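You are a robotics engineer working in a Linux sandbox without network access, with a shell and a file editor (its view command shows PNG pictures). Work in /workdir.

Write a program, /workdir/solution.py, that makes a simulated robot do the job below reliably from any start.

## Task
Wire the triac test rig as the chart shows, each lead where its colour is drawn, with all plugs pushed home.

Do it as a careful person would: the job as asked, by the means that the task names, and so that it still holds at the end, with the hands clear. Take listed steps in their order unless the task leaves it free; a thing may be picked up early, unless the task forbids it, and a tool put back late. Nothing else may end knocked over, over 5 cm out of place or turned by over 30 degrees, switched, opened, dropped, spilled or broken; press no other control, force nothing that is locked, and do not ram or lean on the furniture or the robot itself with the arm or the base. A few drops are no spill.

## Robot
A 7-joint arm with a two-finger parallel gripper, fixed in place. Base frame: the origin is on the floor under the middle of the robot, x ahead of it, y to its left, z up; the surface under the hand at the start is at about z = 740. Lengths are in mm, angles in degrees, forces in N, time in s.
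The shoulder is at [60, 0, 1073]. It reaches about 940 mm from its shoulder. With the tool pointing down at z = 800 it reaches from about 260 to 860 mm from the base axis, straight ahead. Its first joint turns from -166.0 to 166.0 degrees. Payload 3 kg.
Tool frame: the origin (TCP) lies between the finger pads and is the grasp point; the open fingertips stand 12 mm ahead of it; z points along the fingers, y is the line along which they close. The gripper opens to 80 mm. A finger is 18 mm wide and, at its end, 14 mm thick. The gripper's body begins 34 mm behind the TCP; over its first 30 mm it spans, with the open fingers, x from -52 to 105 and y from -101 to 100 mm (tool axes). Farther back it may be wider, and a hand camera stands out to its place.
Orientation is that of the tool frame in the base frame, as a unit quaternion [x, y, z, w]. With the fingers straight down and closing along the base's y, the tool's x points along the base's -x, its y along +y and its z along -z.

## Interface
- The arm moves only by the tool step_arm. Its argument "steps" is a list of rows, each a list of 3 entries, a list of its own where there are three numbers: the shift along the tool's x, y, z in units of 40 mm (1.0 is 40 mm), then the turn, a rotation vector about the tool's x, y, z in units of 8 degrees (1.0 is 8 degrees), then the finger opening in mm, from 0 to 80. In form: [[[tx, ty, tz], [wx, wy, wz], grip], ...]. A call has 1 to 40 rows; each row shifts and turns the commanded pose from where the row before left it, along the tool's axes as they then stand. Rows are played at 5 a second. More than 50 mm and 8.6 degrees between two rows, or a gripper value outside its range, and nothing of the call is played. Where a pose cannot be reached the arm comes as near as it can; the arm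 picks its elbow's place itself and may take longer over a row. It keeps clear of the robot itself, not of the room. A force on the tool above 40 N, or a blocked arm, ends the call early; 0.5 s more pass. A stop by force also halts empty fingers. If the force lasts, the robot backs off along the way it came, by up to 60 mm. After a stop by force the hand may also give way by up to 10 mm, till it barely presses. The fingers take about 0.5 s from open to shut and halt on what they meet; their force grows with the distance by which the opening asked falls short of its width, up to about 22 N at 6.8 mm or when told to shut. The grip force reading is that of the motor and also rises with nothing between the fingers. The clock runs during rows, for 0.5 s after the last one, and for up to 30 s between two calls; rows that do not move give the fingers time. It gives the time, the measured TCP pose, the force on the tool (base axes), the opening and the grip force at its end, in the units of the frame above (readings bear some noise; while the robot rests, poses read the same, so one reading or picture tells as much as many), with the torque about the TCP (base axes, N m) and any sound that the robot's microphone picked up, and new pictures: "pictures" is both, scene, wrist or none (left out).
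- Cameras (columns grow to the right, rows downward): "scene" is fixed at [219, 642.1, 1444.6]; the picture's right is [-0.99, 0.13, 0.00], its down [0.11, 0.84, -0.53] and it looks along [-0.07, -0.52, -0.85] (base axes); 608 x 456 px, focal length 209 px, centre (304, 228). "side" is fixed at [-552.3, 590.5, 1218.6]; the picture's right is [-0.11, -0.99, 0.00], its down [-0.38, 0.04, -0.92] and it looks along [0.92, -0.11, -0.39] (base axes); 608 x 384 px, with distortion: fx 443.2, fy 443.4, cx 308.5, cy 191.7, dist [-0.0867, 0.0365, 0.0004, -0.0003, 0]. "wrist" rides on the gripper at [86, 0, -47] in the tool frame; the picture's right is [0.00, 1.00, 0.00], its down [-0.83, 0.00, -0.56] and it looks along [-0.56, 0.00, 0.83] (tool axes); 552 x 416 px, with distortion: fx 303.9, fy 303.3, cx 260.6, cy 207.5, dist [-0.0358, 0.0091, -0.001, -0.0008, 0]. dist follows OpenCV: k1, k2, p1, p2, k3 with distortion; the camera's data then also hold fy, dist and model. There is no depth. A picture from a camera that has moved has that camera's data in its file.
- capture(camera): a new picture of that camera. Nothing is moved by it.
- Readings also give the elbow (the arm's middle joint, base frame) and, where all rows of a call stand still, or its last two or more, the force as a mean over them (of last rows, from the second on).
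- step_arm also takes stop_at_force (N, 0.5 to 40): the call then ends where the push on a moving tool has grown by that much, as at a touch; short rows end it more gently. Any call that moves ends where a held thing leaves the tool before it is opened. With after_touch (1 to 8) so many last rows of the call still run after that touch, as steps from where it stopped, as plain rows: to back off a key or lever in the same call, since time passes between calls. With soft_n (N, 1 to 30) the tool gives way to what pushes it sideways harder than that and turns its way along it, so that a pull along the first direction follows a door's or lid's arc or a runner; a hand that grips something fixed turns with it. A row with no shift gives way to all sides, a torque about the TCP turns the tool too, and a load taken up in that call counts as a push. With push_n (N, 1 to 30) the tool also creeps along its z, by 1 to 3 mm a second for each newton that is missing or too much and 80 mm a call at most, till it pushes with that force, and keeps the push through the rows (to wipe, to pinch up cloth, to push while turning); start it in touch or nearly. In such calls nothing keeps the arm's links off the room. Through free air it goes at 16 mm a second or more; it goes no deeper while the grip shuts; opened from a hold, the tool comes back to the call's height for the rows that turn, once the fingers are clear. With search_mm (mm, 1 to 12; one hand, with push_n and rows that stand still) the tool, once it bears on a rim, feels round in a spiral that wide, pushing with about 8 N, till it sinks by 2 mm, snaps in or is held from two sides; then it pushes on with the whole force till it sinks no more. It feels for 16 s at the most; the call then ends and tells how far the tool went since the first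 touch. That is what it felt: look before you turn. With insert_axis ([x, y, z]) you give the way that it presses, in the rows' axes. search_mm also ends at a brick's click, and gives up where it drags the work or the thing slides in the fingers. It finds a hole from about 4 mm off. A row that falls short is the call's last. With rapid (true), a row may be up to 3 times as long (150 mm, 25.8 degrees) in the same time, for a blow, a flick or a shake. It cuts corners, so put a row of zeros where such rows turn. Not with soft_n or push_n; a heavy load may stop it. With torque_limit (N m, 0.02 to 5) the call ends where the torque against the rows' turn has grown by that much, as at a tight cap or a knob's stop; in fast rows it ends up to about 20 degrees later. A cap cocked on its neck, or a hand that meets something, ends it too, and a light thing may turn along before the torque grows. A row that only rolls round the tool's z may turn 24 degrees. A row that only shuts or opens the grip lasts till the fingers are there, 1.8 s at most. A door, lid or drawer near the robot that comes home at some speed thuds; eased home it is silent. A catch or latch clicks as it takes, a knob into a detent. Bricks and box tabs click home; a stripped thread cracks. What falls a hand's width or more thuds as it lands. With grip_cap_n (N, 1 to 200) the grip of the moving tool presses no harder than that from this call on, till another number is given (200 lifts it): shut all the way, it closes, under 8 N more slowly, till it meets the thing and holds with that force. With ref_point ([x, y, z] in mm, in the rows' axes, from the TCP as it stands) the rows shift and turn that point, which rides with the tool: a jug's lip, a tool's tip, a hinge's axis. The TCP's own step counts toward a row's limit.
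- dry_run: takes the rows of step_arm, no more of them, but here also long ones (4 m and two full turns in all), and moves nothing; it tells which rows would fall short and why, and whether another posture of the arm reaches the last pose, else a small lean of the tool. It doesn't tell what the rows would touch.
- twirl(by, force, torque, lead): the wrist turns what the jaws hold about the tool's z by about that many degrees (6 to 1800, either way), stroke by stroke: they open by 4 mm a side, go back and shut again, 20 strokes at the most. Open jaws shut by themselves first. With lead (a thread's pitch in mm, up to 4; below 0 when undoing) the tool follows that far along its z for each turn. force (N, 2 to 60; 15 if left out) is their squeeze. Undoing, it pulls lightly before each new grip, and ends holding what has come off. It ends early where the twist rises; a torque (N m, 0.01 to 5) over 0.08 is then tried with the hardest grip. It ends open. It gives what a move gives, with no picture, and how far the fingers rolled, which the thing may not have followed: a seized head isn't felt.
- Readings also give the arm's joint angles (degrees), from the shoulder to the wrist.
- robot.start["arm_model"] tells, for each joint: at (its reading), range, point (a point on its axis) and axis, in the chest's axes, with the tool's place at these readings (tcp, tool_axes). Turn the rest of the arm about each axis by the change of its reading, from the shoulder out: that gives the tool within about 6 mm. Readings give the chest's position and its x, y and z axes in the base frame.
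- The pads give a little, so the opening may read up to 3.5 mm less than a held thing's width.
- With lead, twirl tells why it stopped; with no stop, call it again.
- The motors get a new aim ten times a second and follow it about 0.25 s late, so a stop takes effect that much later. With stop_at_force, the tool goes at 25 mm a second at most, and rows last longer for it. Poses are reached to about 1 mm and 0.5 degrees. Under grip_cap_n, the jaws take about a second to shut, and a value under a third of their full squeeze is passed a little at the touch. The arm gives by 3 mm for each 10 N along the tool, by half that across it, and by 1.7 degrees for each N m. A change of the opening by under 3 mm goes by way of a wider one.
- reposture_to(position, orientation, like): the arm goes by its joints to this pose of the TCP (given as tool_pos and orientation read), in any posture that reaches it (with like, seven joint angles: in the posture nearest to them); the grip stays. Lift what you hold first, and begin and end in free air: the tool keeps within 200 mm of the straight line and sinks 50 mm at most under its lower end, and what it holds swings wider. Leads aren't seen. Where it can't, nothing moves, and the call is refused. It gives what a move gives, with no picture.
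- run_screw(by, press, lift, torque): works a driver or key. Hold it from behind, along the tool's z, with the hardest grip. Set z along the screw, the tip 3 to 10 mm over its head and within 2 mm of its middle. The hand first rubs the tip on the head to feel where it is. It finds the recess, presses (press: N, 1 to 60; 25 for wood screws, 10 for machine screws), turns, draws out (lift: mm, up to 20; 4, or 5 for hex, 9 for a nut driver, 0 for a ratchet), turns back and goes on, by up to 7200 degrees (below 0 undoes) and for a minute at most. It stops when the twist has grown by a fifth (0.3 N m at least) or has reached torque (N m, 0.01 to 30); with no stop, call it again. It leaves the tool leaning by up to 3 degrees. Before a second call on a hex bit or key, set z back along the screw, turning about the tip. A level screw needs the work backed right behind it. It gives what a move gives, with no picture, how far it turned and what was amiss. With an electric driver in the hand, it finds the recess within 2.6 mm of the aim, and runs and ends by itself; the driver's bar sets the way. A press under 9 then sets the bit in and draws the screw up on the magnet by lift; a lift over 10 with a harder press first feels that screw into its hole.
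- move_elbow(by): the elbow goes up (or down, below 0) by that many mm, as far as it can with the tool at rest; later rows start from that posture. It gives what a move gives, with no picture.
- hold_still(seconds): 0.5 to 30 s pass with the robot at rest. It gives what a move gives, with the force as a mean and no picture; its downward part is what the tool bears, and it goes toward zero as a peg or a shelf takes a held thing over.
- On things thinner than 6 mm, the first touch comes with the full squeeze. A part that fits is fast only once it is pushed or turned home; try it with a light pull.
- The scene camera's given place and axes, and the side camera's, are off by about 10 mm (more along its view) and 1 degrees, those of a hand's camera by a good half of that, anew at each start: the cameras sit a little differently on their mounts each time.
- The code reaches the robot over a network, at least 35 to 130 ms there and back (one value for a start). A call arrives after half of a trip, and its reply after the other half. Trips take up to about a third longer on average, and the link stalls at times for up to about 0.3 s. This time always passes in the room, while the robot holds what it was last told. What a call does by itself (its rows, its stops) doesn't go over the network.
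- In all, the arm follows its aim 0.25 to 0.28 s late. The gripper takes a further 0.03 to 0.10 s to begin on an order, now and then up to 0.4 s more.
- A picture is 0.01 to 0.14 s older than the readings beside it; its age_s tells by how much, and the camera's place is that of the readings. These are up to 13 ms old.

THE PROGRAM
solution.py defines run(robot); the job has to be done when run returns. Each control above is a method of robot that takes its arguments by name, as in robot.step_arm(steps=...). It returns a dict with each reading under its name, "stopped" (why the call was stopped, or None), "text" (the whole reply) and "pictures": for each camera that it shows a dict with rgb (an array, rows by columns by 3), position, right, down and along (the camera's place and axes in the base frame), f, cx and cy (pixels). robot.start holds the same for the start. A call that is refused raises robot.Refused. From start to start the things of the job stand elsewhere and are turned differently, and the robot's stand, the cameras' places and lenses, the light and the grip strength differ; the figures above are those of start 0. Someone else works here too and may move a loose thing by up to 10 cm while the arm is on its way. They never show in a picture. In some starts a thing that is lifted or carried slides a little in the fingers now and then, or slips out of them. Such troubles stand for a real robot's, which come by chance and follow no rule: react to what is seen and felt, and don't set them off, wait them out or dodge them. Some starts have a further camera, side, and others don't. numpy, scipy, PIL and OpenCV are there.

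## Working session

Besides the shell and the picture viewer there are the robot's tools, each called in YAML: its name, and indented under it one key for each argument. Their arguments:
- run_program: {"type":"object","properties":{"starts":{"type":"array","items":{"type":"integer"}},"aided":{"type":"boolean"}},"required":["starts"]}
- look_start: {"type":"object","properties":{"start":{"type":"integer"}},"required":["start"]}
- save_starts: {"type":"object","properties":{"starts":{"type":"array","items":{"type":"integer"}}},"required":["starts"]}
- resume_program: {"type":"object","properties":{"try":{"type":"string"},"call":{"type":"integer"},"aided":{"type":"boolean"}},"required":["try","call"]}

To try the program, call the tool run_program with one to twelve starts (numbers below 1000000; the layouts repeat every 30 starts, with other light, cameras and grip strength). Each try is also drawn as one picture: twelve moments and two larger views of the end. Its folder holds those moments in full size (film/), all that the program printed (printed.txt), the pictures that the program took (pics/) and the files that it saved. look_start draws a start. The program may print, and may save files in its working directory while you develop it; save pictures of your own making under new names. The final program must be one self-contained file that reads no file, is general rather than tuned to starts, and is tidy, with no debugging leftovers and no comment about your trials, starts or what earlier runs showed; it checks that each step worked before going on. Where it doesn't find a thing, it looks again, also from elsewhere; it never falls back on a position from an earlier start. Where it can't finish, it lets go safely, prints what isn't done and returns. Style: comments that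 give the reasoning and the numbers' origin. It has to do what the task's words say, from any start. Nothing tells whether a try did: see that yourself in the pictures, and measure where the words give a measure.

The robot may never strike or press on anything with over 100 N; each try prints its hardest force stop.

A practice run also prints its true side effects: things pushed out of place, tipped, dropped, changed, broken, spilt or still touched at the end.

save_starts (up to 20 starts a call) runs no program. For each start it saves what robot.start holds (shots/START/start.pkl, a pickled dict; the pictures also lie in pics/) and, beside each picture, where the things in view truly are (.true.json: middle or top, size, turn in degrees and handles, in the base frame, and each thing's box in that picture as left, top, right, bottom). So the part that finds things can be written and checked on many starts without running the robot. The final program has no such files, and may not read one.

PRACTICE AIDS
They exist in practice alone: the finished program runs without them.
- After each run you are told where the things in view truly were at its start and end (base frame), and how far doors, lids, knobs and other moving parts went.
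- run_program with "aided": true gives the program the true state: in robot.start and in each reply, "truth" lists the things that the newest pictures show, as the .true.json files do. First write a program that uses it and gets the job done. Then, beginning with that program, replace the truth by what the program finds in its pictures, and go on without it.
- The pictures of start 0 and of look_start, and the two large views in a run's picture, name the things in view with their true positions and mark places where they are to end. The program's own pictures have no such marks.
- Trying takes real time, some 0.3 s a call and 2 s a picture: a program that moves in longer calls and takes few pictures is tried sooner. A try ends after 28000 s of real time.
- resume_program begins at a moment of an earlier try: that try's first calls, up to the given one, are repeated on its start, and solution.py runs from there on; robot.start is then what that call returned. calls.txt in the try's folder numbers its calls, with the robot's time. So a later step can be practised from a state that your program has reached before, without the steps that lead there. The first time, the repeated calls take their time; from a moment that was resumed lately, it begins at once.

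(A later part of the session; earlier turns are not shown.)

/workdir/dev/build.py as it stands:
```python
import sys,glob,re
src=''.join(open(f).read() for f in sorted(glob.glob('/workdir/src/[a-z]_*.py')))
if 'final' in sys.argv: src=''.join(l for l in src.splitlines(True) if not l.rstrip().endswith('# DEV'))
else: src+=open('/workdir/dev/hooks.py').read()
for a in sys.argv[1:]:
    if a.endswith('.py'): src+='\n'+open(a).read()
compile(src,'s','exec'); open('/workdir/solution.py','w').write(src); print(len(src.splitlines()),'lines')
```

View /workdir/v/m.png

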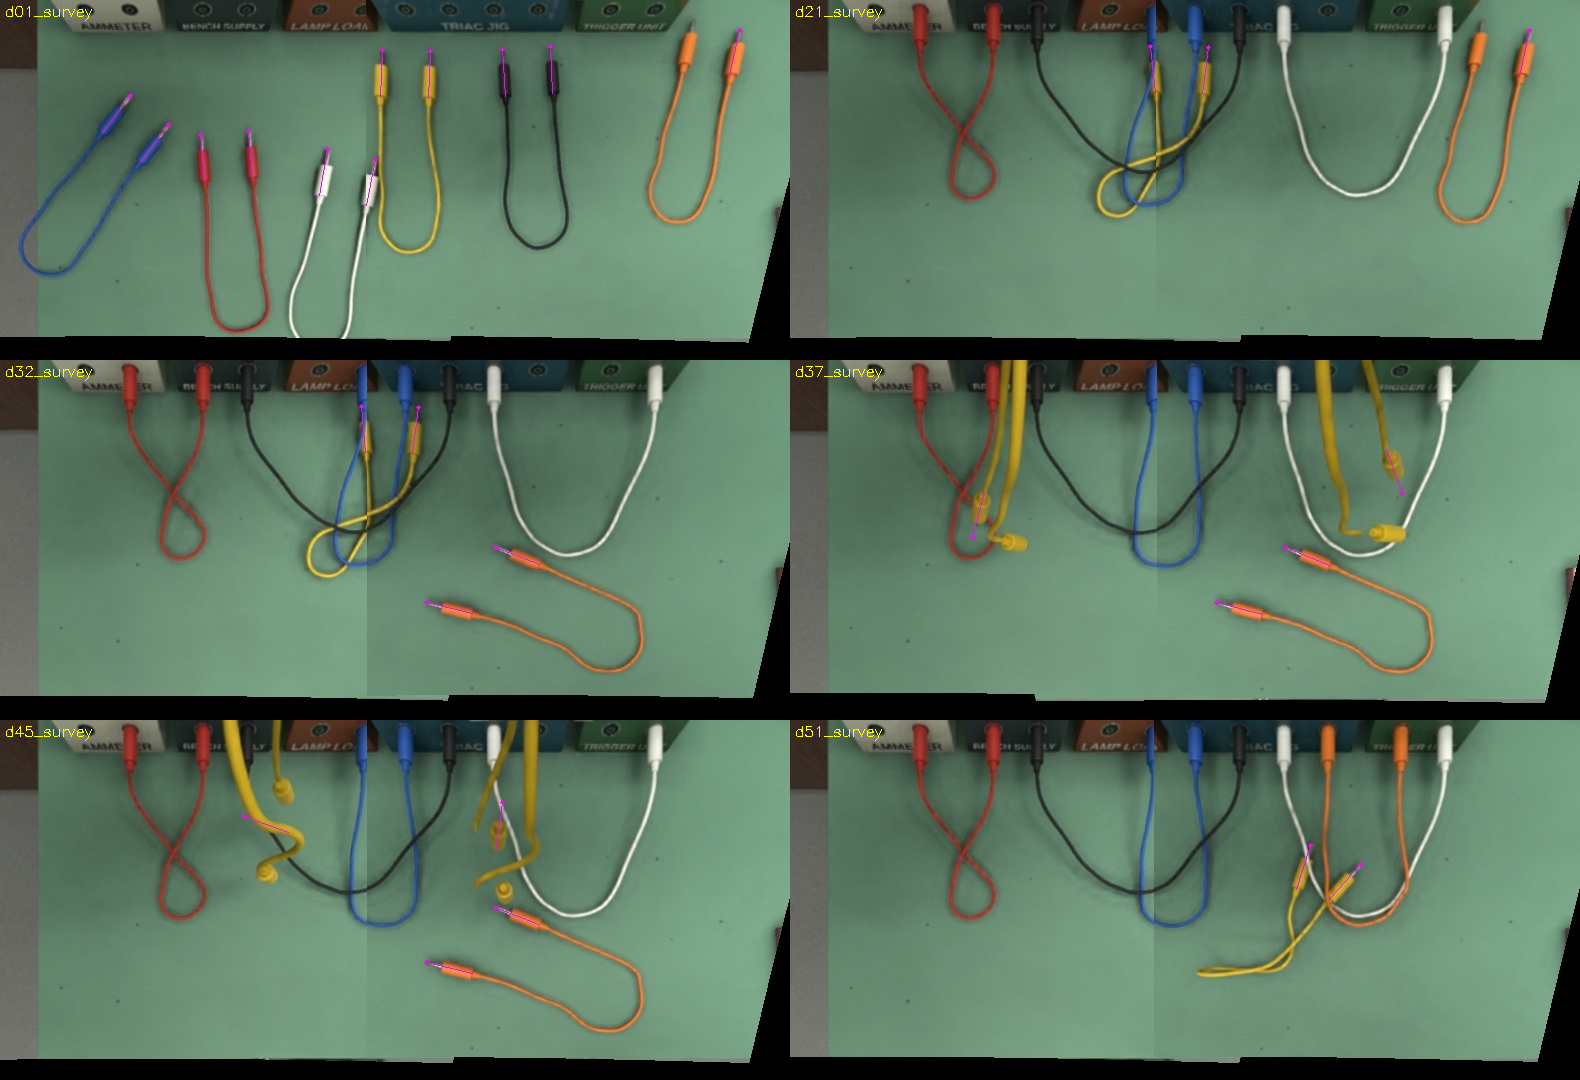

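```bash
cd /workdir && python dev/build.py && wc -l src/*.py dev/*.py && cat src/a_geom.py src/e_arm.py
```

```text
1419 lines
  132 src/a_geom.py
  100 src/b_rig.py
  355 src/c_see.py
  252 src/d_plan.py
   88 src/e_arm.py
  432 src/f_job.py
   55 dev/ba.py
   58 dev/base.py
    7 dev/build.py
   28 dev/collect.py
   37 dev/exp.py
   60 dev/hooks.py
   38 dev/ld.py
   12 dev/mont.py
   10 dev/sg.py
   23 dev/t1.py
   25 dev/t10.py
   12 dev/t11.py
   11 dev/t12.py
   19 dev/t13.py
   56 dev/t2.py
   28 dev/t3.py
   38 dev/t4.py
   13 dev/t5.py
    5 dev/t6.py
   20 dev/t7.py
   22 dev/t8.py
   25 dev/t9.py
 1961 total
import collections
import copy
import functools
import itertools

import cv2
import numpy as np
from scipy.ndimage import median_filter
from scipy.optimize import least_squares, linear_sum_assignment
from scipy.spatial.transform import Rotation

X, Y, Z = np.eye(3)

# The rig, as measured in calibrated hand-camera pictures. Rig frame: origin on the bench under
# the middle of the row of sockets, x to the right, y into the boxes, z up.
BENCH_Z = 740.0                  # base frame; a first guess from the task's text
SOCKET_X = np.cumsum([0, 40, 66, 40, 66, 40, 66, 40, 40, 40, 66, 40]) - 272.0
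SOCKET_Z = 34.0
BOX_HALF_ROW, BOX_DEPTH, BOX_HEIGHT = 298.0, 110.0, 70.0
# Middle, width and (log R/G, log B/G) of the tops of supply, lamp load, jig and trigger unit.
BOX_TOPS = [(-146, 92, (0.0, 0.08)), (-40, 92, (0.72, -0.28)),
            (106, 172, (-0.42, 0.30)), (252, 92, (-0.38, -0.42))]


class GiveUp(Exception):
    """The job cannot go on."""


def unit(v):
    return v / np.linalg.norm(v, axis=-1, keepdims=True)


def wrap(angle):
    return (angle + 180.0) % 360.0 - 180.0


def direction(heading, pitch=0.0):
    """Unit vector; heading 0 points at the boxes, positive headings to the left."""
    h, p = np.radians(heading), np.radians(pitch)
    return np.array([-np.sin(h) * np.cos(p), np.cos(h) * np.cos(p), np.sin(p)])


def heading_of(v):
    return np.degrees(np.arctan2(-v[0], v[1]))


def tool_axes(heading, tilt):
    """Fingers down and leaning ahead by tilt, closing across the heading, camera behind."""
    z = direction(heading, tilt - 90.0)
    y = direction(heading + 90.0)
    return np.array([np.cross(y, z), y, z]).T


def grid(origin, u, v, us, vs):
    """Points origin + a u + b v; a runs along the columns, b along the rows."""
    return origin + us[None, :, None] * u + vs[:, None, None] * v


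def peak(scores):
    """Best score and its (column, row), refined by a parabola through its neighbours."""
    r, c = np.unravel_index(scores.argmax(), scores.shape)
    place = []
    for line, i in ((scores[r], c), (scores[:, c], r)):
        bend = line[i - 1] - 2 * line[i] + line[i + 1] if 0 < i < len(line) - 1 else 0.0
        place.append(i + (0.5 * (line[i - 1] - line[i + 1]) / bend if bend < 0 else 0.0))
    return scores[r, c], np.array(place)


class Frame:
    """A level frame inside the base frame."""

    def __init__(self, origin=(0.0, 0.0, 0.0), turn=0.0):
        self.origin, self.turn = np.array(origin, float), turn
        self.axes = Rotation.from_euler('z', turn, degrees=True).as_matrix()

    def inward(self, p):
        return (np.asarray(p, float) - self.origin) @ self.axes

    def outward(self, p):
        return self.origin + np.asarray(p, float) @ self.axes.T


class View:
    """A picture with its camera's lens, place and axes (columns: right, down, along)."""

    def __init__(self, picture):
        self.rgb = np.asarray(picture['rgb'])
        self.pos = np.array(picture['position'], float)
        axes = np.array([picture[k] for k in ('right', 'down', 'along')], float).T
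        self.axes = Rotation.from_matrix(axes).as_matrix()
        self.focal = np.array([picture['f'], picture.get('fy', picture['f'])], float)
        self.centre = np.array([picture['cx'], picture['cy']]) - 0.5   # to pixel middles
        self.dist = np.array(picture.get('dist', np.zeros(5)), float)

    def seen_in(self, frame, mount=np.zeros(6)):
        """The same view in another frame, with the camera's mounting error taken out."""
        view = copy.copy(self)
        view.pos = frame.inward(self.pos + self.axes @ mount[:3])
        view.axes = (frame.axes.T @ self.axes
                     @ Rotation.from_rotvec(np.radians(mount[3:])).as_matrix())
        return view

    def project(self, points):
        """Pixels of points; those behind or far beside the camera land outside the picture."""
        q = (points - self.pos) @ self.axes
        n = q[..., :2] / np.maximum(q[..., 2:], 1e-3)
        x, y = n[..., 0], n[..., 1]
        r2 = np.minimum(x * x + y * y, 4.0)
        k1, k2, p1, p2, k3 = self.dist
        gain = 1 + r2 * (k1 + r2 * (k2 + r2 * k3))
        bent = np.stack([x * gain + 2 * p1 * x * y + p2 * (r2 + 2 * x * x),
                         y * gain + p1 * (r2 + 2 * y * y) + 2 * p2 * x * y], -1)
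        return np.clip(bent * self.focal + self.centre, -9999, 9999)

    def shows(self, points, margin=0):
        px = self.project(points)
        return ((px >= margin) & (px < np.array(self.rgb.shape[1::-1]) - margin)).all(-1)

    def sample(self, points, image=None):
        """The picture, or an image of its size, at a grid of points; 0 outside it."""
        px = self.project(points).astype(np.float32)
        image = self.rgb if image is None else image
        return cv2.remap(image, px[..., 0], px[..., 1], cv2.INTER_LINEAR)

    def grey(self):
        return self.rgb.astype(np.float32).mean(-1)


def chroma(rgb):
    """(log R/G, log B/G): blind to shade, and a colour cast only shifts it."""
    log = np.log(np.asarray(rgb, np.float32) + 4.0)
    return log[..., [0, 2]] - log[..., 1:2]


# ------------------------------------------------------------------------------------ the arm

CAMERA_AT = np.array([86.0, 0.0, -47.0])        # tool frame, from the task's text
CAMERA_ALONG = np.array([-0.56, 0.0, 0.83])
STILL = [[0.0, 0.0, 0.0], [0.0, 0.0, 0.0]]


class Arm:
    """Moves the tool and takes hand-camera pictures, all in the rig frame."""

    def __init__(self, robot):
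        self.robot, self.reply = robot, robot.start
        self.frame, self.mount = Frame(), np.zeros(6)
        self.grip = 40.0
        self.snapped = False

    @property
    def pos(self):
        return self.frame.inward(self.reply['tool_pos'])

    @property
    def axes(self):
        return self.frame.axes.T @ Rotation.from_quat(self.reply['orientation']).as_matrix()

    @property
    def opening(self):
        return self.reply['opening']

    @property
    def force(self):
        return np.array(self.reply.get('mean force', self.reply['ft_force'])) @ self.frame.axes

    def rows(self, poses, steps):
        """Rows that go straight from the measured pose through poses, steps mm at a time."""
        rows, pos, axes = [], self.pos, self.axes
        for (goal, goal_axes), step in zip(poses, np.broadcast_to(steps, len(poses))):
            turn = Rotation.from_matrix(axes.T @ goal_axes).as_rotvec()
            n = 1 + int(max(np.linalg.norm(goal - pos) / step, np.degrees(np.linalg.norm(turn)) / 7))
            for _ in range(n):
                rows.append([(axes.T @ (goal - pos) / n / 40).tolist(),
                             (np.degrees(turn) / n / 8).tolist(), self.grip])
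                axes = axes @ Rotation.from_rotvec(turn / n).as_matrix()
            pos = goal
        return rows

    def play(self, rows, **options):
        """Play rows; False if the robot stopped them early."""
        for first in range(0, len(rows), 40):
            self.reply = self.robot.step_arm(steps=rows[first:first + 40], **options)
            self.snapped |= 'snap' in self.reply['text']
            note_reply(self, options)  # DEV
            if self.reply['stopped']:
                return False
        return True

    def move(self, *poses, step=40.0, **options):
        return self.play(self.rows(poses, step), **options)

    def shift(self, by, step=40.0, **options):
        return self.move((self.pos + by, self.axes), step=step, **options)

    def settle(self, pos, axes, within):
        """A long move ends up to 4 mm off, a short one about 1 mm: so correct it."""
        for _ in range(3):
            turn = np.degrees(Rotation.from_matrix(self.axes.T @ axes).magnitude())
            if np.linalg.norm(self.pos - pos) < within and turn < 1.0:
                break
            if not self.move((pos, axes), step=15.0):
                return False
        return np.linalg.norm(self.pos - pos) < 3.0

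    def set_grip(self, opening):
        self.grip = float(opening)
        self.play([STILL + [self.grip]] * 2)

    def raw_view(self):
        return View(self.robot.capture(camera='wrist')['pictures']['wrist'])

    def sight(self):
        return Sight(self.raw_view().seen_in(self.frame, self.mount), self.pos, self.axes, self.opening)


def looking_at(point, heading, tilt, distance):
    """Tool pose that has point in the middle of the hand camera's picture."""
    axes = tool_axes(heading, tilt)
    return np.array(point, float) - axes @ (CAMERA_AT + distance * CAMERA_ALONG), axes
```

```bash
cd /workdir && cat src/f_job.py
```

```text
# ------------------------------------------------------------------------------------ the job

OVER_BOXES = 105.0      # TCP height at which the fingertips clear the boxes and all cables
CARRY_Z = 75.0          # high enough to pass over seated plugs
HANG_Z = 460.0          # a lead is 400 mm long from pin to pin, so from here it hangs clear


def hanging_over(x, y):
    """Tool pose at which a lead held by one plug hangs over (x, y); it droops behind the hand."""
    return np.array([x, y + 50.0, HANG_Z]), tool_axes(0, 25)


class Job:
    def __init__(self, robot):
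        self.arm = Arm(robot)
        self.wiring = []            # the colour for each socket
        self.taken = set()          # sockets whose plug is home
        self.bench = None           # the newest survey
        self.setbacks = collections.Counter()

    def open_sockets(self, colour):
        return [k for k, c in enumerate(self.wiring) if c == colour and k not in self.taken]

    # ---- getting about

    def rise(self):
        """The poses that take the hand up, out from between cables, along its fingers."""
        pos, axes = self.arm.pos, self.arm.axes
        if pos[2] > OVER_BOXES - 10:
            return []
        return [(pos + axes[:, 2] * (OVER_BOXES - pos[2]) / axes[2, 2], axes)]

    def travel(self, *poses):
        for _ in range(3):
            if self.arm.move(*self.rise(), *poses):
                return
        raise GiveUp('the arm is blocked')

    def look_from(self, poses):
        """A picture from the first of the poses that the arm can take, or None."""
        self.arm.grip = 0.0         # shut fingers hide the least
        for pos, axes in poses:
            if in_reach(self.arm.frame, pos, axes) and hand_clear(pos, axes, 80.0, self.taken):
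                self.travel((pos, axes))
                return self.arm.sight()
        return None

    def look_down_at(self, points, distance):
        """Pictures of the points, each as steep as the arm's reach allows, the nearer end first."""
        if abs(points[-1][0] - self.arm.pos[0]) < abs(points[0][0] - self.arm.pos[0]):
            points = points[::-1]
        sights = [self.look_from(looking_at(point, 0, tilt, distance) for tilt in range(-18, 25, 6))
                  for point in points]
        return [sight for sight in sights if sight]

    # ---- rig and chart

    def find_rig(self):
        """Find the rig, then calibrate the hand camera on its sockets."""
        arm = self.arm
        arm.grip = 80.0
        views = [View(picture) for picture in arm.robot.start['pictures'].values()]
        for x, y, z in ((0, -170, 220), (0, -220, 260), (90, -190, 240), (-90, -190, 240)):
            arm.frame = guess_rig(views)
            self.travel((np.array([x, y, z], float), tool_axes(0, 15)))
            views.append(arm.raw_view())
            found = find_socket_row(views[-1].seen_in(arm.frame))
            if found:
                break
        else:
            raise GiveUp('the rig was not found')
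        sightings = [(views[-1], found)]
        arm.frame, arm.mount, misfit = adjust(sightings, arm.frame, arm.mount)
        # Different headings, tilts and distances tell the camera's error from the rig's place.
        poses = [(np.array([60.0, -110.0, 310.0]), tool_axes(0, 28))]
        poses += [looking_at([x, 0, SOCKET_Z], *pose) for x, *pose in (
            (-170, 35, 15, 210), (-150, 0, 15, 170), (0, -35, 10, 190), (60, 35, 0, 170),
            (190, 0, 15, 150), (190, -35, 10, 200))]
        poses += [looking_at([150, -120, 0], 0, -15, 300)]
        views = []
        for pose in poses:
            self.travel(pose)
            views.append(arm.raw_view())
            found = spot_sockets(views[-1].seen_in(arm.frame, arm.mount), 15)
            if found:
                sightings.append((views[-1], found))
                arm.frame, arm.mount, misfit = adjust(sightings, arm.frame, arm.mount)
        note('rig', arm.frame.origin, arm.frame.turn, arm.mount, misfit, len(sightings))  # DEV
        if misfit > 0.6 or len(sightings) < 5:
            raise GiveUp('the sockets could not be measured')
        return views[0]

    def read_wiring(self, view):
        arm = self.arm
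        for x, y in ((-60, -110), (0, -70), (120, -130), (0, -150), (0, 0)):
            self.wiring = read_chart(view.seen_in(arm.frame, arm.mount))
            note('chart', self.wiring and ''.join(c[0] if c != 'black' else 'k' for c in self.wiring))  # DEV
            if self.wiring:
                return
            self.travel((np.array([x, y, 320.0]), tool_axes(0, 28)))
            view = arm.raw_view()
        raise GiveUp('the chart could not be read')

    # ---- looking at leads

    def survey(self):
        """The loose plugs of each lead that is not wired yet."""
        counts = {colour: len(self.open_sockets(colour)) for colour in LEADS}
        sights = []
        # Two pictures take in the bench. Where a lead shows no plug, look from nearer as well.
        for xs, y, distance in (((-150, 150), -108, 330), ((-230, -80, 80, 230), -100, 240)):
            sights += self.look_down_at([(x, y, 0) for x in xs], distance)
            if not sights:
                raise GiveUp('the bench is out of reach')
            self.bench = Bench(sights)
            plugs = {colour: self.bench.plugs(colour, n) for colour, n in counts.items() if n}
            if all(plugs.values()):
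                break
        note_survey(self, sum(plugs.values(), []))  # DEV
        return plugs

    def inspect(self, plug, within=25.0):
        """Look at a plug or a stretch from above, left and right: (it, its clutter), or None."""
        find = find_stretches if isinstance(plug, Stretch) else find_plugs
        sights = []
        for aside, tilts, ahead in ((0, (-15, -8, 0, 8, 16), 10), (65, (8, 16, 24), -10),
                                    (-65, (8, 16, 24), -10)):
            heading = np.clip(plug.heading, -30, 30)
            point = plug.centre + aside * direction(heading + 90) + ahead * direction(heading)
            sight = self.look_from(looking_at(point, turn * heading, tilt, distance)
                                   for distance in (175, 200) for turn in (1, 0) for tilt in tilts)
            if sight is None:
                continue
            if not sights:
                gaps = {p: np.linalg.norm(p.centre - plug.centre) for p in find(sight, plug.colour)}
                if min(gaps.values(), default=np.inf) > within:
                    note_sights('gone', [sight], plug)  # DEV
                    return None
                plug = min(gaps, key=gaps.get)
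            sights.append(sight)
        if len(sights) < 2:
            return None
        plug = fit_lying(sights, plug)
        note('  seen', type(plug).__name__, plug.colour, plug.centre, plug.heading, plug.pitch, plug.fit, len(sights))  # DEV
        if plug.fit < 0.5:
            note_sights('badfit', sights, plug)  # DEV
            return None
        # The pictures tell height and pitch to about this; within it, the thing lies flat.
        if plug.centre[2] < plug.radius + 1.5 and plug.pitch < 3.5:
            plug.centre[2], plug.axis = plug.radius, direction(plug.heading)
        return plug, Clutter(sights, plug)

    def check_sockets(self):
        """Look which sockets are taken, and push home the plugs that stand out.

        Returns the sockets in which a plug of the right colour was seen home."""
        sights = self.look_down_at([(x, -45, SOCKET_Z) for x in (-215, -75, 75, 215)], 240)
        empty = {k for sight in sights for k, _ in spot_sockets(sight.view, 2)}
        self.taken -= empty
        home, log = set(), []
        for socket in sorted(set(range(len(SOCKET_X))) - empty):
            colour = self.wiring[socket]
            fits = [plug for plug in (fit_seated(sight, socket, colour) for sight in sights) if plug]
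            log.append('%d:' % socket + '/'.join('%.1f' % p.centre[1] for p in fits))  # DEV
            if not fits:
                continue
            self.taken.add(socket)
            y = np.median([plug.centre[1] for plug in fits])
            if y > SEATED_Y - 2.5:
                home.add(socket)
            else:
                self.push_home(seated_plug(colour, socket, y))
        note('check', 'empty', sorted(empty), ' '.join(log)); note_sights('check', sights, seated_plug('red', 0))  # DEV
        return home

    # ---- handling

    def release(self, opening):
        self.arm.set_grip(opening)
        self.travel()

    def pick(self, grasp):
        """Take hold of a lead; False, with the hand open and raised, if that failed."""
        arm = self.arm

        def above(height):
            return grasp.tcp(grasp.lift + height), grasp.axes

        arm.grip = grasp.opening
        self.travel((grasp.tcp(OVER_BOXES - 15), grasp.axes))
        # 21 mm up the fingertips are over all that lies on the bench; from there they feel their way.
        down = arm.move(above(44.0), step=25.0) and arm.settle(*above(21.0), 1.0)
        if down:
            arm.move(above(5.0), above(0.0), step=(4.0, 1.5), stop_at_force=4.0)
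            down = not arm.reply['stopped'] or arm.pos[2] < grasp.tcp()[2] + 5.0
        if down:
            if arm.reply['stopped']:
                arm.shift(0.8 * Z)
            arm.set_grip(0.0)
            note('  picked', arm.pos - grasp.tcp(), arm.opening, arm.force)  # DEV
            if self.holds(grasp):
                return True
        note('  PICK FAILED', arm.pos - grasp.tcp())  # DEV
        self.release(grasp.opening)
        return False

    def holds(self, grasp):
        """The pads give by 0.4 to 1.5 mm; a cable caught beside a barrel adds 3 mm or more."""
        return grasp.width - 2.8 < self.arm.opening < grasp.width + 1.2

    def held(self, plug, grasp):
        """The plug in the tool frame: centred and squared up, with the height and pitch it had."""
        axis = direction(grasp.heading, plug.pitch)
        centre = grasp.point - (grasp.point - plug.centre) @ plug.axis * axis
        return plug.moved((centre - self.arm.pos) @ self.arm.axes * [1, 0, 1], axis @ self.arm.axes)

    def lift_off(self):
        """The poses that take what the hand holds off the bench."""
        pos = self.arm.pos
        return [(np.array([pos[0], pos[1] - 8.0, CARRY_Z]), self.arm.axes)] if pos[2] < CARRY_Z else []

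    def hang(self):
        """Lift the held lead till it hangs free of all others.

        Leads may lie woven through each other, and plugged in like that they would stay linked."""
        arm = self.arm
        x = np.clip(arm.pos[0], -270, 270)
        top = next((pose for pose in (hanging_over(x * k, -140.0) for k in np.linspace(1, 0, 20))
                    if in_reach(arm.frame, *pose)), hanging_over(0.0, -200.0))
        # Half way up the lead is still slack; only above that can it snag on another.
        return (arm.move(*self.lift_off(), ((arm.pos + top[0]) / 2, tool_axes(0, 12)), step=20.0)
                and arm.move(top, step=20.0, stop_at_force=8.0))

    def lay_mate(self, place, socket):
        """Lay the plug that hangs at the lead's other end at place, and go on toward socket."""
        over, axes = hanging_over(place[0], place[1] + PIN[1])
        # Drawn backward as it touches down, the plug falls over with its pin toward the boxes.
        flat = over + [0, -120.0, -190.0]
        bow = np.array([(place[0] + SOCKET_X[socket]) / 2, place[1] - 20.0, 160.0])
        return (self.arm.move((over, axes), step=20.0)
                and self.arm.move((over - 45 * Z, axes), (flat, tool_axes(0, 14)), step=15.0)
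                and self.arm.move((bow, tool_axes(0, 10)), step=20.0))

    def plug_in(self, held, grasp, socket):
        """Carry the held plug (given in the tool frame) to its socket and push it home."""
        arm = self.arm
        axes = tool_axes(0, np.degrees(np.arctan2(held.axis[2], -held.axis[0])))
        mouth = socket_place(socket) - PIN[1] * Y - axes @ held.centre      # the pin just touches
        home = SEATED_Y + PIN[1]

        def depth():
            return arm.pos[1] - mouth[1]

        # 12 mm off, a plug that has slid ahead in the fingers does not touch yet.
        ready = mouth - 12.0 * Y
        over = np.array([ready[0], ready[1] - 25.0, CARRY_Z])
        if not (arm.move(*self.lift_off(), (over, axes), (ready, axes), step=25.0)
                and self.holds(grasp) and arm.settle(ready, axes, 0.8)):
            note('  CARRY FAILED')  # DEV
            return False
        note_hand(self, 'ready')  # DEV
        arm.snapped = False
        if not arm.move((mouth + 8.0 * Y, axes), step=2.5, stop_at_force=6.0) and depth() < 4.5:
            note('  RIM', arm.pos - mouth)  # DEV
            # On the rim: feel for the hole. After an earlier touch the plug is not where it was
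            # taken, and the search would twist it out of the fingers.
            if depth() > -3.0:
                arm.play([STILL + [0.0]] * 2, push_n=8.0, search_mm=5.0,
                         insert_axis=(arm.axes.T @ Y).tolist())
        if 3.0 < depth() < home + 3.0 and not arm.snapped:
            arm.shift((home + 14.0 - depth()) * Y, step=2.0, stop_at_force=15.0)
        note('  pushed', arm.pos - mouth - home * Y, arm.snapped, arm.force)  # DEV
        if not arm.snapped:
            note_hand(self, 'nosnap')  # DEV
            arm.move((ready - 10.0 * Y, axes), step=5.0)
            return False
        self.release(22.0)
        self.taken.add(socket)
        return True

    def push_home(self, plug):
        grasp = seated_grasp(plug, self.arm.frame)
        note('  push home', plug.colour, plug.centre)  # DEV
        if self.pick(grasp):
            self.arm.shift((SEATED_Y - plug.centre[1] + 10.0) * Y, step=2.0, stop_at_force=15.0)
            self.release(grasp.opening)

    def put_down(self, grasp, colour, place=None):
        """Lay what the hand still holds at place, or on a bare place nearby, and let go."""
        arm = self.arm
        if arm.opening > 1.0:
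            if place is None:
                here = arm.pos[0]
                _, place = self.bench.bare_place(colour, lambda x: np.abs(x - here) / 60)
            goal = Grasp(place, 0.0, grasp.tilt, grasp.opening, grasp.width, 0.0)
            # A plug that has swung round in the fingers reaches up to 35 mm below them.
            arm.move(*self.lift_off(), (goal.tcp(60.0), goal.axes), (goal.tcp(40.0), goal.axes), step=20.0)
            arm.move((goal.tcp(3.0), goal.axes), step=4.0, stop_at_force=4.0)
        self.release(grasp.width + 10.0)

    # ---- one lead

    def plan_lead(self, colour):
        """The socket to use next, and the place where the other plug is to wait, if it is loose.

        That place is on the side of its own socket, far enough from the first for the cable to
        lie in an easy bow, and near enough for it to stay slack."""
        sockets, plans = self.open_sockets(colour), []
        if len(sockets) == 1:
            return sockets[0], None
        reach = np.repeat([in_reach(self.arm.frame, *hanging_over(x, -110.0)) for x in PLAN_X[::20]], 20)
        for first, second in itertools.permutations(sockets):
            def preference(x):
                aside = (x - SOCKET_X[first]) * np.sign(second - first)
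                return (np.abs(aside - 110) / 100 + 9 * ramp(aside, 70, 30)
                        + 9 * ramp(aside, 190, 250) + 20 * ~reach)
            cost, place = self.bench.bare_place(colour, preference)
            plans.append((cost, first, place))
        return min(plans, key=lambda plan: plan[0])[1:]

    def deliver(self, held, grasp, socket, place):
        """Plug in the held plug; if its mate is loose, lay that at place and plug it in next."""
        if not ((place is None or (self.hang() and self.lay_mate(place, socket)))
                and self.plug_in(held, grasp, socket)):
            self.put_down(grasp, held.colour)
            return False
        # A plug that hung from the hand comes to lie up to 60 mm from where it was aimed.
        return place is None or bool(self.fit_loose(Plug(held.colour, place, Y), 90.0))

    def fit_loose(self, plug, within=25.0):
        """Wire a lead, beginning with this plug. None if it cannot be taken where it lies."""
        note('try', plug.colour, plug.centre, plug.heading)  # DEV
        seen = self.inspect(plug, within)
        if seen is None:
            return None
        plug, clutter = seen
        socket, place = self.plan_lead(plug.colour)
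        grasp = plugging_grasp(plug, socket, clutter, self.arm.frame, self.taken)
        note_grasp(clutter, plug, grasp, 'socket', socket, 'place', place)  # DEV
        if grasp is None:
            return None
        return self.pick(grasp) and self.deliver(self.held(plug, grasp), grasp, socket, place)

    def refit(self, colour):
        """Unplug the one end of a lead that is in, to lay out anew the end that is hard to get at."""
        socket = next(k for k in self.taken if self.wiring[k] == colour)
        note('REFIT', colour)  # DEV
        plug = seated_plug(colour, socket)
        grasp = seated_grasp(plug, self.arm.frame)
        if not self.pick(grasp):
            return False
        held = self.held(plug, grasp)
        if not (self.arm.shift(-35.0 * Y, step=3.0) and self.holds(grasp)):
            self.release(grasp.opening)
            return False
        self.taken.remove(socket)
        return self.deliver(held, grasp, *self.plan_lead(colour))

    def draw_out(self, colour):
        """Lift out by its cable a lead whose plugs are covered, and lay it along the bench's front."""
        arm, tried = self.arm, []
        note('DRAW OUT', colour)  # DEV
        for stretch in self.bench.stretches(colour):
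            if len(tried) == 4 or any(np.linalg.norm(stretch.centre - p) < 25 for p in tried):
                continue
            tried.append(stretch.centre)
            seen = self.inspect(stretch)
            grasp = seen and cable_grasp(*seen, arm.frame, self.taken)
            if seen: note_grasp(seen[1], seen[0], grasp)  # DEV
            if grasp and self.pick(grasp):
                break
        else:
            return
        # Wired leads reach to y = -180 and the bench ends at -288. Laid from left to right, the
        # plugs point to the left, which is the way that the last joint turns farther.
        crowd = self.bench.crowd_of_others(colour)[(PLAN_Y > -245) & (PLAN_Y < -195)].mean(0)
        left = min(range(-260, -39, 20), key=lambda x: crowd[(PLAN_X > x) & (PLAN_X < x + 230)].sum())
        axes = tool_axes(0, 10)
        laid = (self.hang() and arm.move((np.array([left, -205.0, HANG_Z - 20]), axes), step=15.0)
                and arm.move((np.array([left + 280.0, -220.0, CARRY_Z]), axes), step=15.0))
        self.put_down(grasp, colour, np.array([left + 310.0, -225.0, 2.0]) if laid else None)

    def wire_lead(self, colour, plugs):
        """One attempt at a lead. After setbacks it is tried by its other plug, or laid out anew."""
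        setbacks, done = self.setbacks[colour], None
        if setbacks % 4 < 3:
            for plug in plugs[::-1] if setbacks == 2 else plugs:
                done = self.fit_loose(plug)
                if done is not None:
                    return done
        if len(self.open_sockets(colour)) == 1:
            return self.refit(colour)
        if setbacks or not plugs:
            self.draw_out(colour)
        return False

    def next_lead(self, plugs):
        """A lead that is half wired comes first, and those that gave trouble come last."""
        for colour in plugs:
            if len(self.open_sockets(colour)) == 1:
                return colour
        order = self.bench.order({c: found for c, found in plugs.items() if found}, self.wiring)
        note('order', order, dict(self.setbacks))  # DEV
        return min(order + tuple(c for c in plugs if c not in order), key=self.setbacks.__getitem__)

    # ---- all leads

    def wire(self):
        self.read_wiring(self.find_rig())
        checks = 0
        for _ in range(30):         # six rounds would do without mishaps
            if len(self.taken) == len(SOCKET_X):
                checks += 1
                if len(self.check_sockets()) == len(SOCKET_X) or checks == 3:
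                    return
                continue
            plugs = self.survey()
            colour = self.next_lead(plugs)
            if not self.wire_lead(colour, plugs[colour]):
                self.setbacks[colour] += 1
                self.check_sockets()


def run(robot):
    job = Job(robot)
    try:
        job.wire()
    except GiveUp as reason:
        print('Stopped:', reason)
    print('taken', sorted(job.taken), 't', job.arm.reply['time'])
```

```bash
cd /workdir && cat src/d_plan.py
```

```text
# ---------------------------------------------------------------------------- planning grasps

SHOULDER = np.array([60.0, 0.0, 1073.0])
# Lower edges of the hand in the tool frame: body, the box on its front, the camera behind it.
HAND = np.array([(x, y, z) for y in np.linspace(-104, 104, 9)
                 for x, z in ((-22, -34), (22, -34), (-28, -55), (28, -55))]
                + [(x, y, -46) for x, y in itertools.product((-53, 70, 106), (-20, 20))], float)


def in_reach(frame, pos, axes):
    """Whether the arm gets there with its elbow still bent and its last joint in range.

    From the arm model: the wrist is 207 mm behind the TCP and 88 mm off its axis, upper arm and
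    forearm stretch to 719 mm, and the last joint turns from -209 to 119 degrees."""
    place, z = frame.outward(pos), frame.axes @ axes[:, 2]
    to_wrist = place - 207.0 * z - SHOULDER
    along = to_wrist @ z
    stretch = np.hypot(along, np.linalg.norm(to_wrist - along * z) - 88.0)
    heading = heading_of(-axes[:, 0])
    roll = wrap(heading_of(place - SHOULDER) - frame.turn) - heading
    # Moves turn the short way, so no heading may be half a turn from those of the looks.
    return 240.0 < stretch < 703.0 and -195.0 < roll < 105.0 and abs(heading) < 135.0


def finger_points(opening):
    """Corners of the fingers in the tool frame; they grow 12 mm thicker toward the hand."""
    return np.array([(x, side * (opening / 2 + y), z) for side in (-1, 1)
                     for x in (-FINGER_HALF, FINGER_HALF)
                     for z, thick in ((FINGER_TIP, FINGER_THICK), (-10, 18.0), (-25, 26.0))
                     for y in (0, thick / 2, thick)])


def hand_clear(pos, axes, opening, taken):
    """Whether the hand keeps off bench, boxes, charts and the plugs in the taken sockets."""
    x, y, z = (pos + np.r_[HAND, finger_points(opening)] @ axes.T).T
    boxes = (y > -3) & (z < BOX_HEIGHT + 4) & (np.abs(x) < BOX_HALF_ROW + 4)
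    lamp = (y > 30) & (z < 140)
    chart = (y > -14) & (x > 315) & (z < 300)        # the other rig's, right of the boxes
    plugs = (y > -42) & (z < SOCKET_Z + 9) & (
        np.abs(x[:, None] - SOCKET_X[sorted(taken)]) < 9).any(1)
    return not (boxes | lamp | chart | plugs).any() and z[:len(HAND)].min() > 15


def tip_depth(tilt):
    """How far the fingertips' lower edge is under the TCP."""
    return FINGER_TIP * np.cos(np.radians(tilt)) + FINGER_HALF * abs(np.sin(np.radians(tilt)))


class Clutter:
    """What lies around a plug and its cable, from pictures taken from different sides.

    A point in the air is free if any picture sees the bench, or this plug, behind it."""

    def __init__(self, sights, plug):
        self.sights, self.in_air, self.on_bench = sights, [], []
        for sight in sights:
            eye = sight.view.pos
            pixel = np.linalg.norm(plug.centre - eye) / sight.view.focal[0]
            own = plug.miss(eye, sight.rays, *plug.body, *plug.ends) < 2.0
            pin = plug.miss(eye, sight.rays, plug.ends[0]) < 2.0        # steel looks grey
            hued = np.max([s for name, s in sight.share.items()
                           if name not in (plug.colour, 'white', 'black')], 0)
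            foreign = np.where(pin, hued, np.where(own, sight.others(plug.colour), sight.thing))
            # What is under 2 mm wide is the blurred edge of something, not a cable.
            size = int(2.0 / pixel) | 1
            foreign = cv2.morphologyEx((foreign > 0.5).astype(np.uint8), cv2.MORPH_OPEN,
                                       np.ones((size, size)))
            free = sight.valid & (foreign == 0)
            self.in_air.append(free.astype(np.float32))
            self.on_bench.append(foreign.astype(np.float32))

    def count(self, centre, heading, tilt, half_width):
        """Square mm of things in the fingers' way: (lying flat, standing higher)."""
        ahead, left = direction(heading), direction(heading + 90.0)
        along, aside = np.arange(-10.5, 11.0, 1.5), np.arange(-half_width, half_width + 0.1, 1.5)
        lean = np.tan(np.radians(tilt))
        heights = np.array([2.0, 9.0, 13.0, 18.0, 24.0, 30.0, 36.0, 44.0])
        points = np.concatenate([grid(centre * [1, 1, 0] + Z * z - ahead * lean * (z - 6.0),
                                      left, ahead, aside, along) for z in heights])
        n = len(along)
        free = np.max([s.view.sample(points[n:], image)
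                       for s, image in zip(self.sights, self.in_air)], 0)
        higher = (free < 0.5).reshape(len(heights) - 1, n, -1).any(0)
        # A flat cable shows at the same place in every picture in which the plug does not hide it.
        shown = np.array([s.view.sample(points[:n], image) > 0.5
                          for s, image in zip(self.sights, self.on_bench)])
        flat = shown.sum(0) >= min(2, len(shown))
        return 2.25 * flat.sum(), 2.25 * higher.sum()


class Grasp:
    """A way to take hold of a lead: point is what comes between the fingers."""

    def __init__(self, point, heading, tilt, opening, width, cost):
        self.point, self.heading, self.tilt = point, heading, tilt
        self.opening, self.width, self.cost = opening, width, cost
        self.lift = 1.0                     # of the fingertips over the bench
        self.axes = tool_axes(heading, tilt)

    def tcp(self, lift=None):
        """The TCP's place: on the tool's axis through point, with the fingertips at lift."""
        height = tip_depth(self.tilt) + (self.lift if lift is None else lift)
        return self.point + self.axes[:, 2] * (height - self.point[2]) / self.axes[2, 2]


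TILTS = (10.0, 14.0, 18.0, 22.0)     # upright, the hand would hit the boxes; more lowers the camera
OVER_CABLE = 4.5                     # fingertips that high pass over a 4 mm cable


def best_grasp(options, clutter, frame, taken, also=lambda tilt: True):
    """The cheapest of the options (cost, point, heading, opening, width) that has room."""
    best = None
    for cost, point, heading, opening, width in sorted(options, key=lambda option: option[0]):
        if best and cost >= best.cost:
            break
        for tilt in filter(also, TILTS):
            grasp = Grasp(point, heading, tilt, opening, width, cost + 0.1 * (tilt - TILTS[0]))
            if (in_reach(frame, grasp.tcp(), grasp.axes)
                    and hand_clear(grasp.tcp(), grasp.axes, opening, taken)):
                flat, higher = clutter.count(point, heading, tilt, opening / 2 + FINGER_THICK + 1)
                if flat > 5:
                    # The fingers still get under a barrel's middle if they stay over the cable.
                    grasp.lift = OVER_CABLE + max(point[2] - BARREL[2], 0.0)
                    grasp.cost += 3.0
                grasp.info = (flat, higher)  # DEV
                fits = higher <= 5 and (flat <= 5 or width > 10)
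                if fits and (best is None or grasp.cost < best.cost):
                    best = grasp
                break
    return best


def barrel_options(plug, alongs):
    """Holds on the barrel. The closing fingers square up a plug that lies askew between them."""
    for along, skew, gap in itertools.product(alongs, (0, -12, 12, -24, 24, -36, 36), (6.0, 3.0)):
        slant = np.radians(abs(skew))
        opening = 2 * (BARREL[2] / np.cos(slant) + FINGER_HALF * np.tan(slant) + gap)
        cost = 0.25 * abs(along + 4) + abs(skew) / 8 + (6.0 - gap) / 3
        yield cost, plug.point(along), plug.heading + skew, opening, 2 * BARREL[2]


def plugging_grasp(plug, socket, clutter, frame, taken):
    """A hold in which the plug can go into its socket, or None.

    Ahead of the barrel's middle the fingers would meet the box before the plug is home."""
    def reaches_socket(tilt):
        return in_reach(frame, socket_place(socket) + [0, SEATED_Y, 8.0], tool_axes(0, tilt))
    return best_grasp(barrel_options(plug, (-1, -4, -7, -10, -13)), clutter, frame, taken,
                      reaches_socket)


def cable_grasp(stretch, clutter, frame, taken):
    """A hold on a piece of cable, or None."""
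    options = [(abs(along) / 8 + abs(skew) / 15 + abs(wrap(stretch.heading + turn)) / 90 + cost,
                stretch.point(along), stretch.heading + turn + skew, opening, 2 * CABLE_RADIUS)
               for along, skew, turn, (opening, cost) in itertools.product(
                   (0, -5, 5), (0, -15, 15), (0, 180), ((18.0, 0.0), (13.0, 1.0)))]
    return best_grasp(options, clutter, frame, taken)


def seated_grasp(plug, frame):
    """A hold on a plug that is in a socket."""
    grasps = [Grasp(plug.point(-5.0), 0.0, tilt, 22.0, 2 * BARREL[2], 0.0) for tilt in TILTS]
    grasp = next((g for g in grasps if in_reach(frame, g.tcp(SOCKET_Z), g.axes)), grasps[-1])
    grasp.lift = SOCKET_Z - BARREL[2]
    return grasp


# ------------------------------------------------------------------------- planning the order

def crowding(plan):
    """About 1 on a cable, 0.5 a finger's width beside it and 0.1 where it is out of the way."""
    return 11.0 * cv2.GaussianBlur(plan.astype(np.float32), (0, 0), 18.0)


def wired_plan(left, right):
    """Where a lead will lie between two sockets: a bow that is the deeper the narrower it is."""
    span, angle = SOCKET_X[right] - SOCKET_X[left], np.linspace(0.0, np.pi, 30)
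    xs = SOCKET_X[left] + span * (0.35 * (1 - np.cos(angle)) + 0.3 * angle / np.pi)
    ys = -20.0 - (170.0 - 0.23 * span) * np.sin(angle)
    plan = np.zeros((len(PLAN_Y), len(PLAN_X)), np.float32)
    return cv2.polylines(plan, [np.int32([cell_of(p) for p in zip(xs, ys)])], False, 1.0, 3)


class Bench:
    """The leads as they lie in some pictures of the whole bench."""

    def __init__(self, sights):
        self.sights = sights
        points = plan_points(3.0)
        seen = np.array([sight.covers(points) for sight in sights])
        weights = (seen / np.maximum(seen.sum(0), 1)).astype(np.float32)
        self.plans = {colour: sum(w * sight.view.sample(points, sight.share[colour])
                                  for w, sight in zip(weights, sights)) for colour in LEADS}
        self.crowds = {colour: crowding(plan) for colour, plan in self.plans.items()}

    def crowd_of_others(self, colour):
        return sum(crowd for name, crowd in self.crowds.items() if name != colour)

    def plugs(self, colour, count):
        """The count clearest plugs of a colour, the easiest to take first."""
        found = [plug for sight in self.sights for plug in find_plugs(sight, colour)]
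        plugs = []
        for plug in sorted(found, key=lambda plug: -plug.fit):
            if all(np.linalg.norm(other.centre - plug.centre) > 11 for other in plugs):
                plugs.append(plug)
        crowd = self.crowd_of_others(colour)
        return sorted(plugs[:count], key=lambda plug: trouble(plug, [crowd]))

    def stretches(self, colour):
        """Pieces of a cable to take it by, the barest first."""
        crowd = self.crowd_of_others(colour)
        found = [stretch for sight in self.sights for stretch in find_stretches(sight, colour)]
        return sorted(found, key=lambda s: trouble(s, [crowd]) - s.fit + ramp(s.centre[1], -150, 0))

    def order(self, plugs, wiring):
        """The colours with loose plugs, in the order that leaves each the freest plug.

        A lead that is wired no longer lies where it did, but it hangs over what lies in front
        of its sockets. And a lead that is pulled from under a loose one throws that about."""
        wired = {colour: crowding(wired_plan(*[k for k, c in enumerate(wiring) if c == colour]))
                 for colour in plugs}
        under = {(low, high): ramp(passing_under(self.plans[low], self.plans[high]).sum(), 4, 12)
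                 for low, high in itertools.permutations(plugs, 2)}

        def cost(order):
            total, crowds = 0.0, dict(self.crowds)
            for i, colour in enumerate(order):
                others = [crowd for name, crowd in crowds.items() if name != colour]
                total += min(trouble(plug, others) for plug in plugs[colour])
                total += 0.25 * sum(under[colour, later] for later in order[i + 1:])
                crowds[colour] = wired[colour]
            return total

        return min(itertools.permutations(plugs), key=cost)

    def bare_place(self, colour, preference):
        """(cost, point) of the best place to lay a plug; preference(x) adds to the cost."""
        points = plan_points(BARREL[2])
        x, y = points[..., 0], points[..., 1]
        cost = 3 * self.crowd_of_others(colour) + np.abs(y + 150) / 60 + preference(PLAN_X)
        cost[(np.abs(x) > 290) | (y > -100) | (y < -200)] = np.inf
        best = np.unravel_index(cost.argmin(), cost.shape)
        return cost[best], points[best]


def trouble(plug, crowds):
    """How hard a plug is to get at, from 0 to about 2."""
    column, row = np.clip(cell_of(plug.point(-4)), 0, (len(PLAN_X) - 1, len(PLAN_Y) - 1))
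    return min(sum(crowd[row, column] for crowd in crowds), 1.2) ** 2 + (plug.heading / 150) ** 2
```

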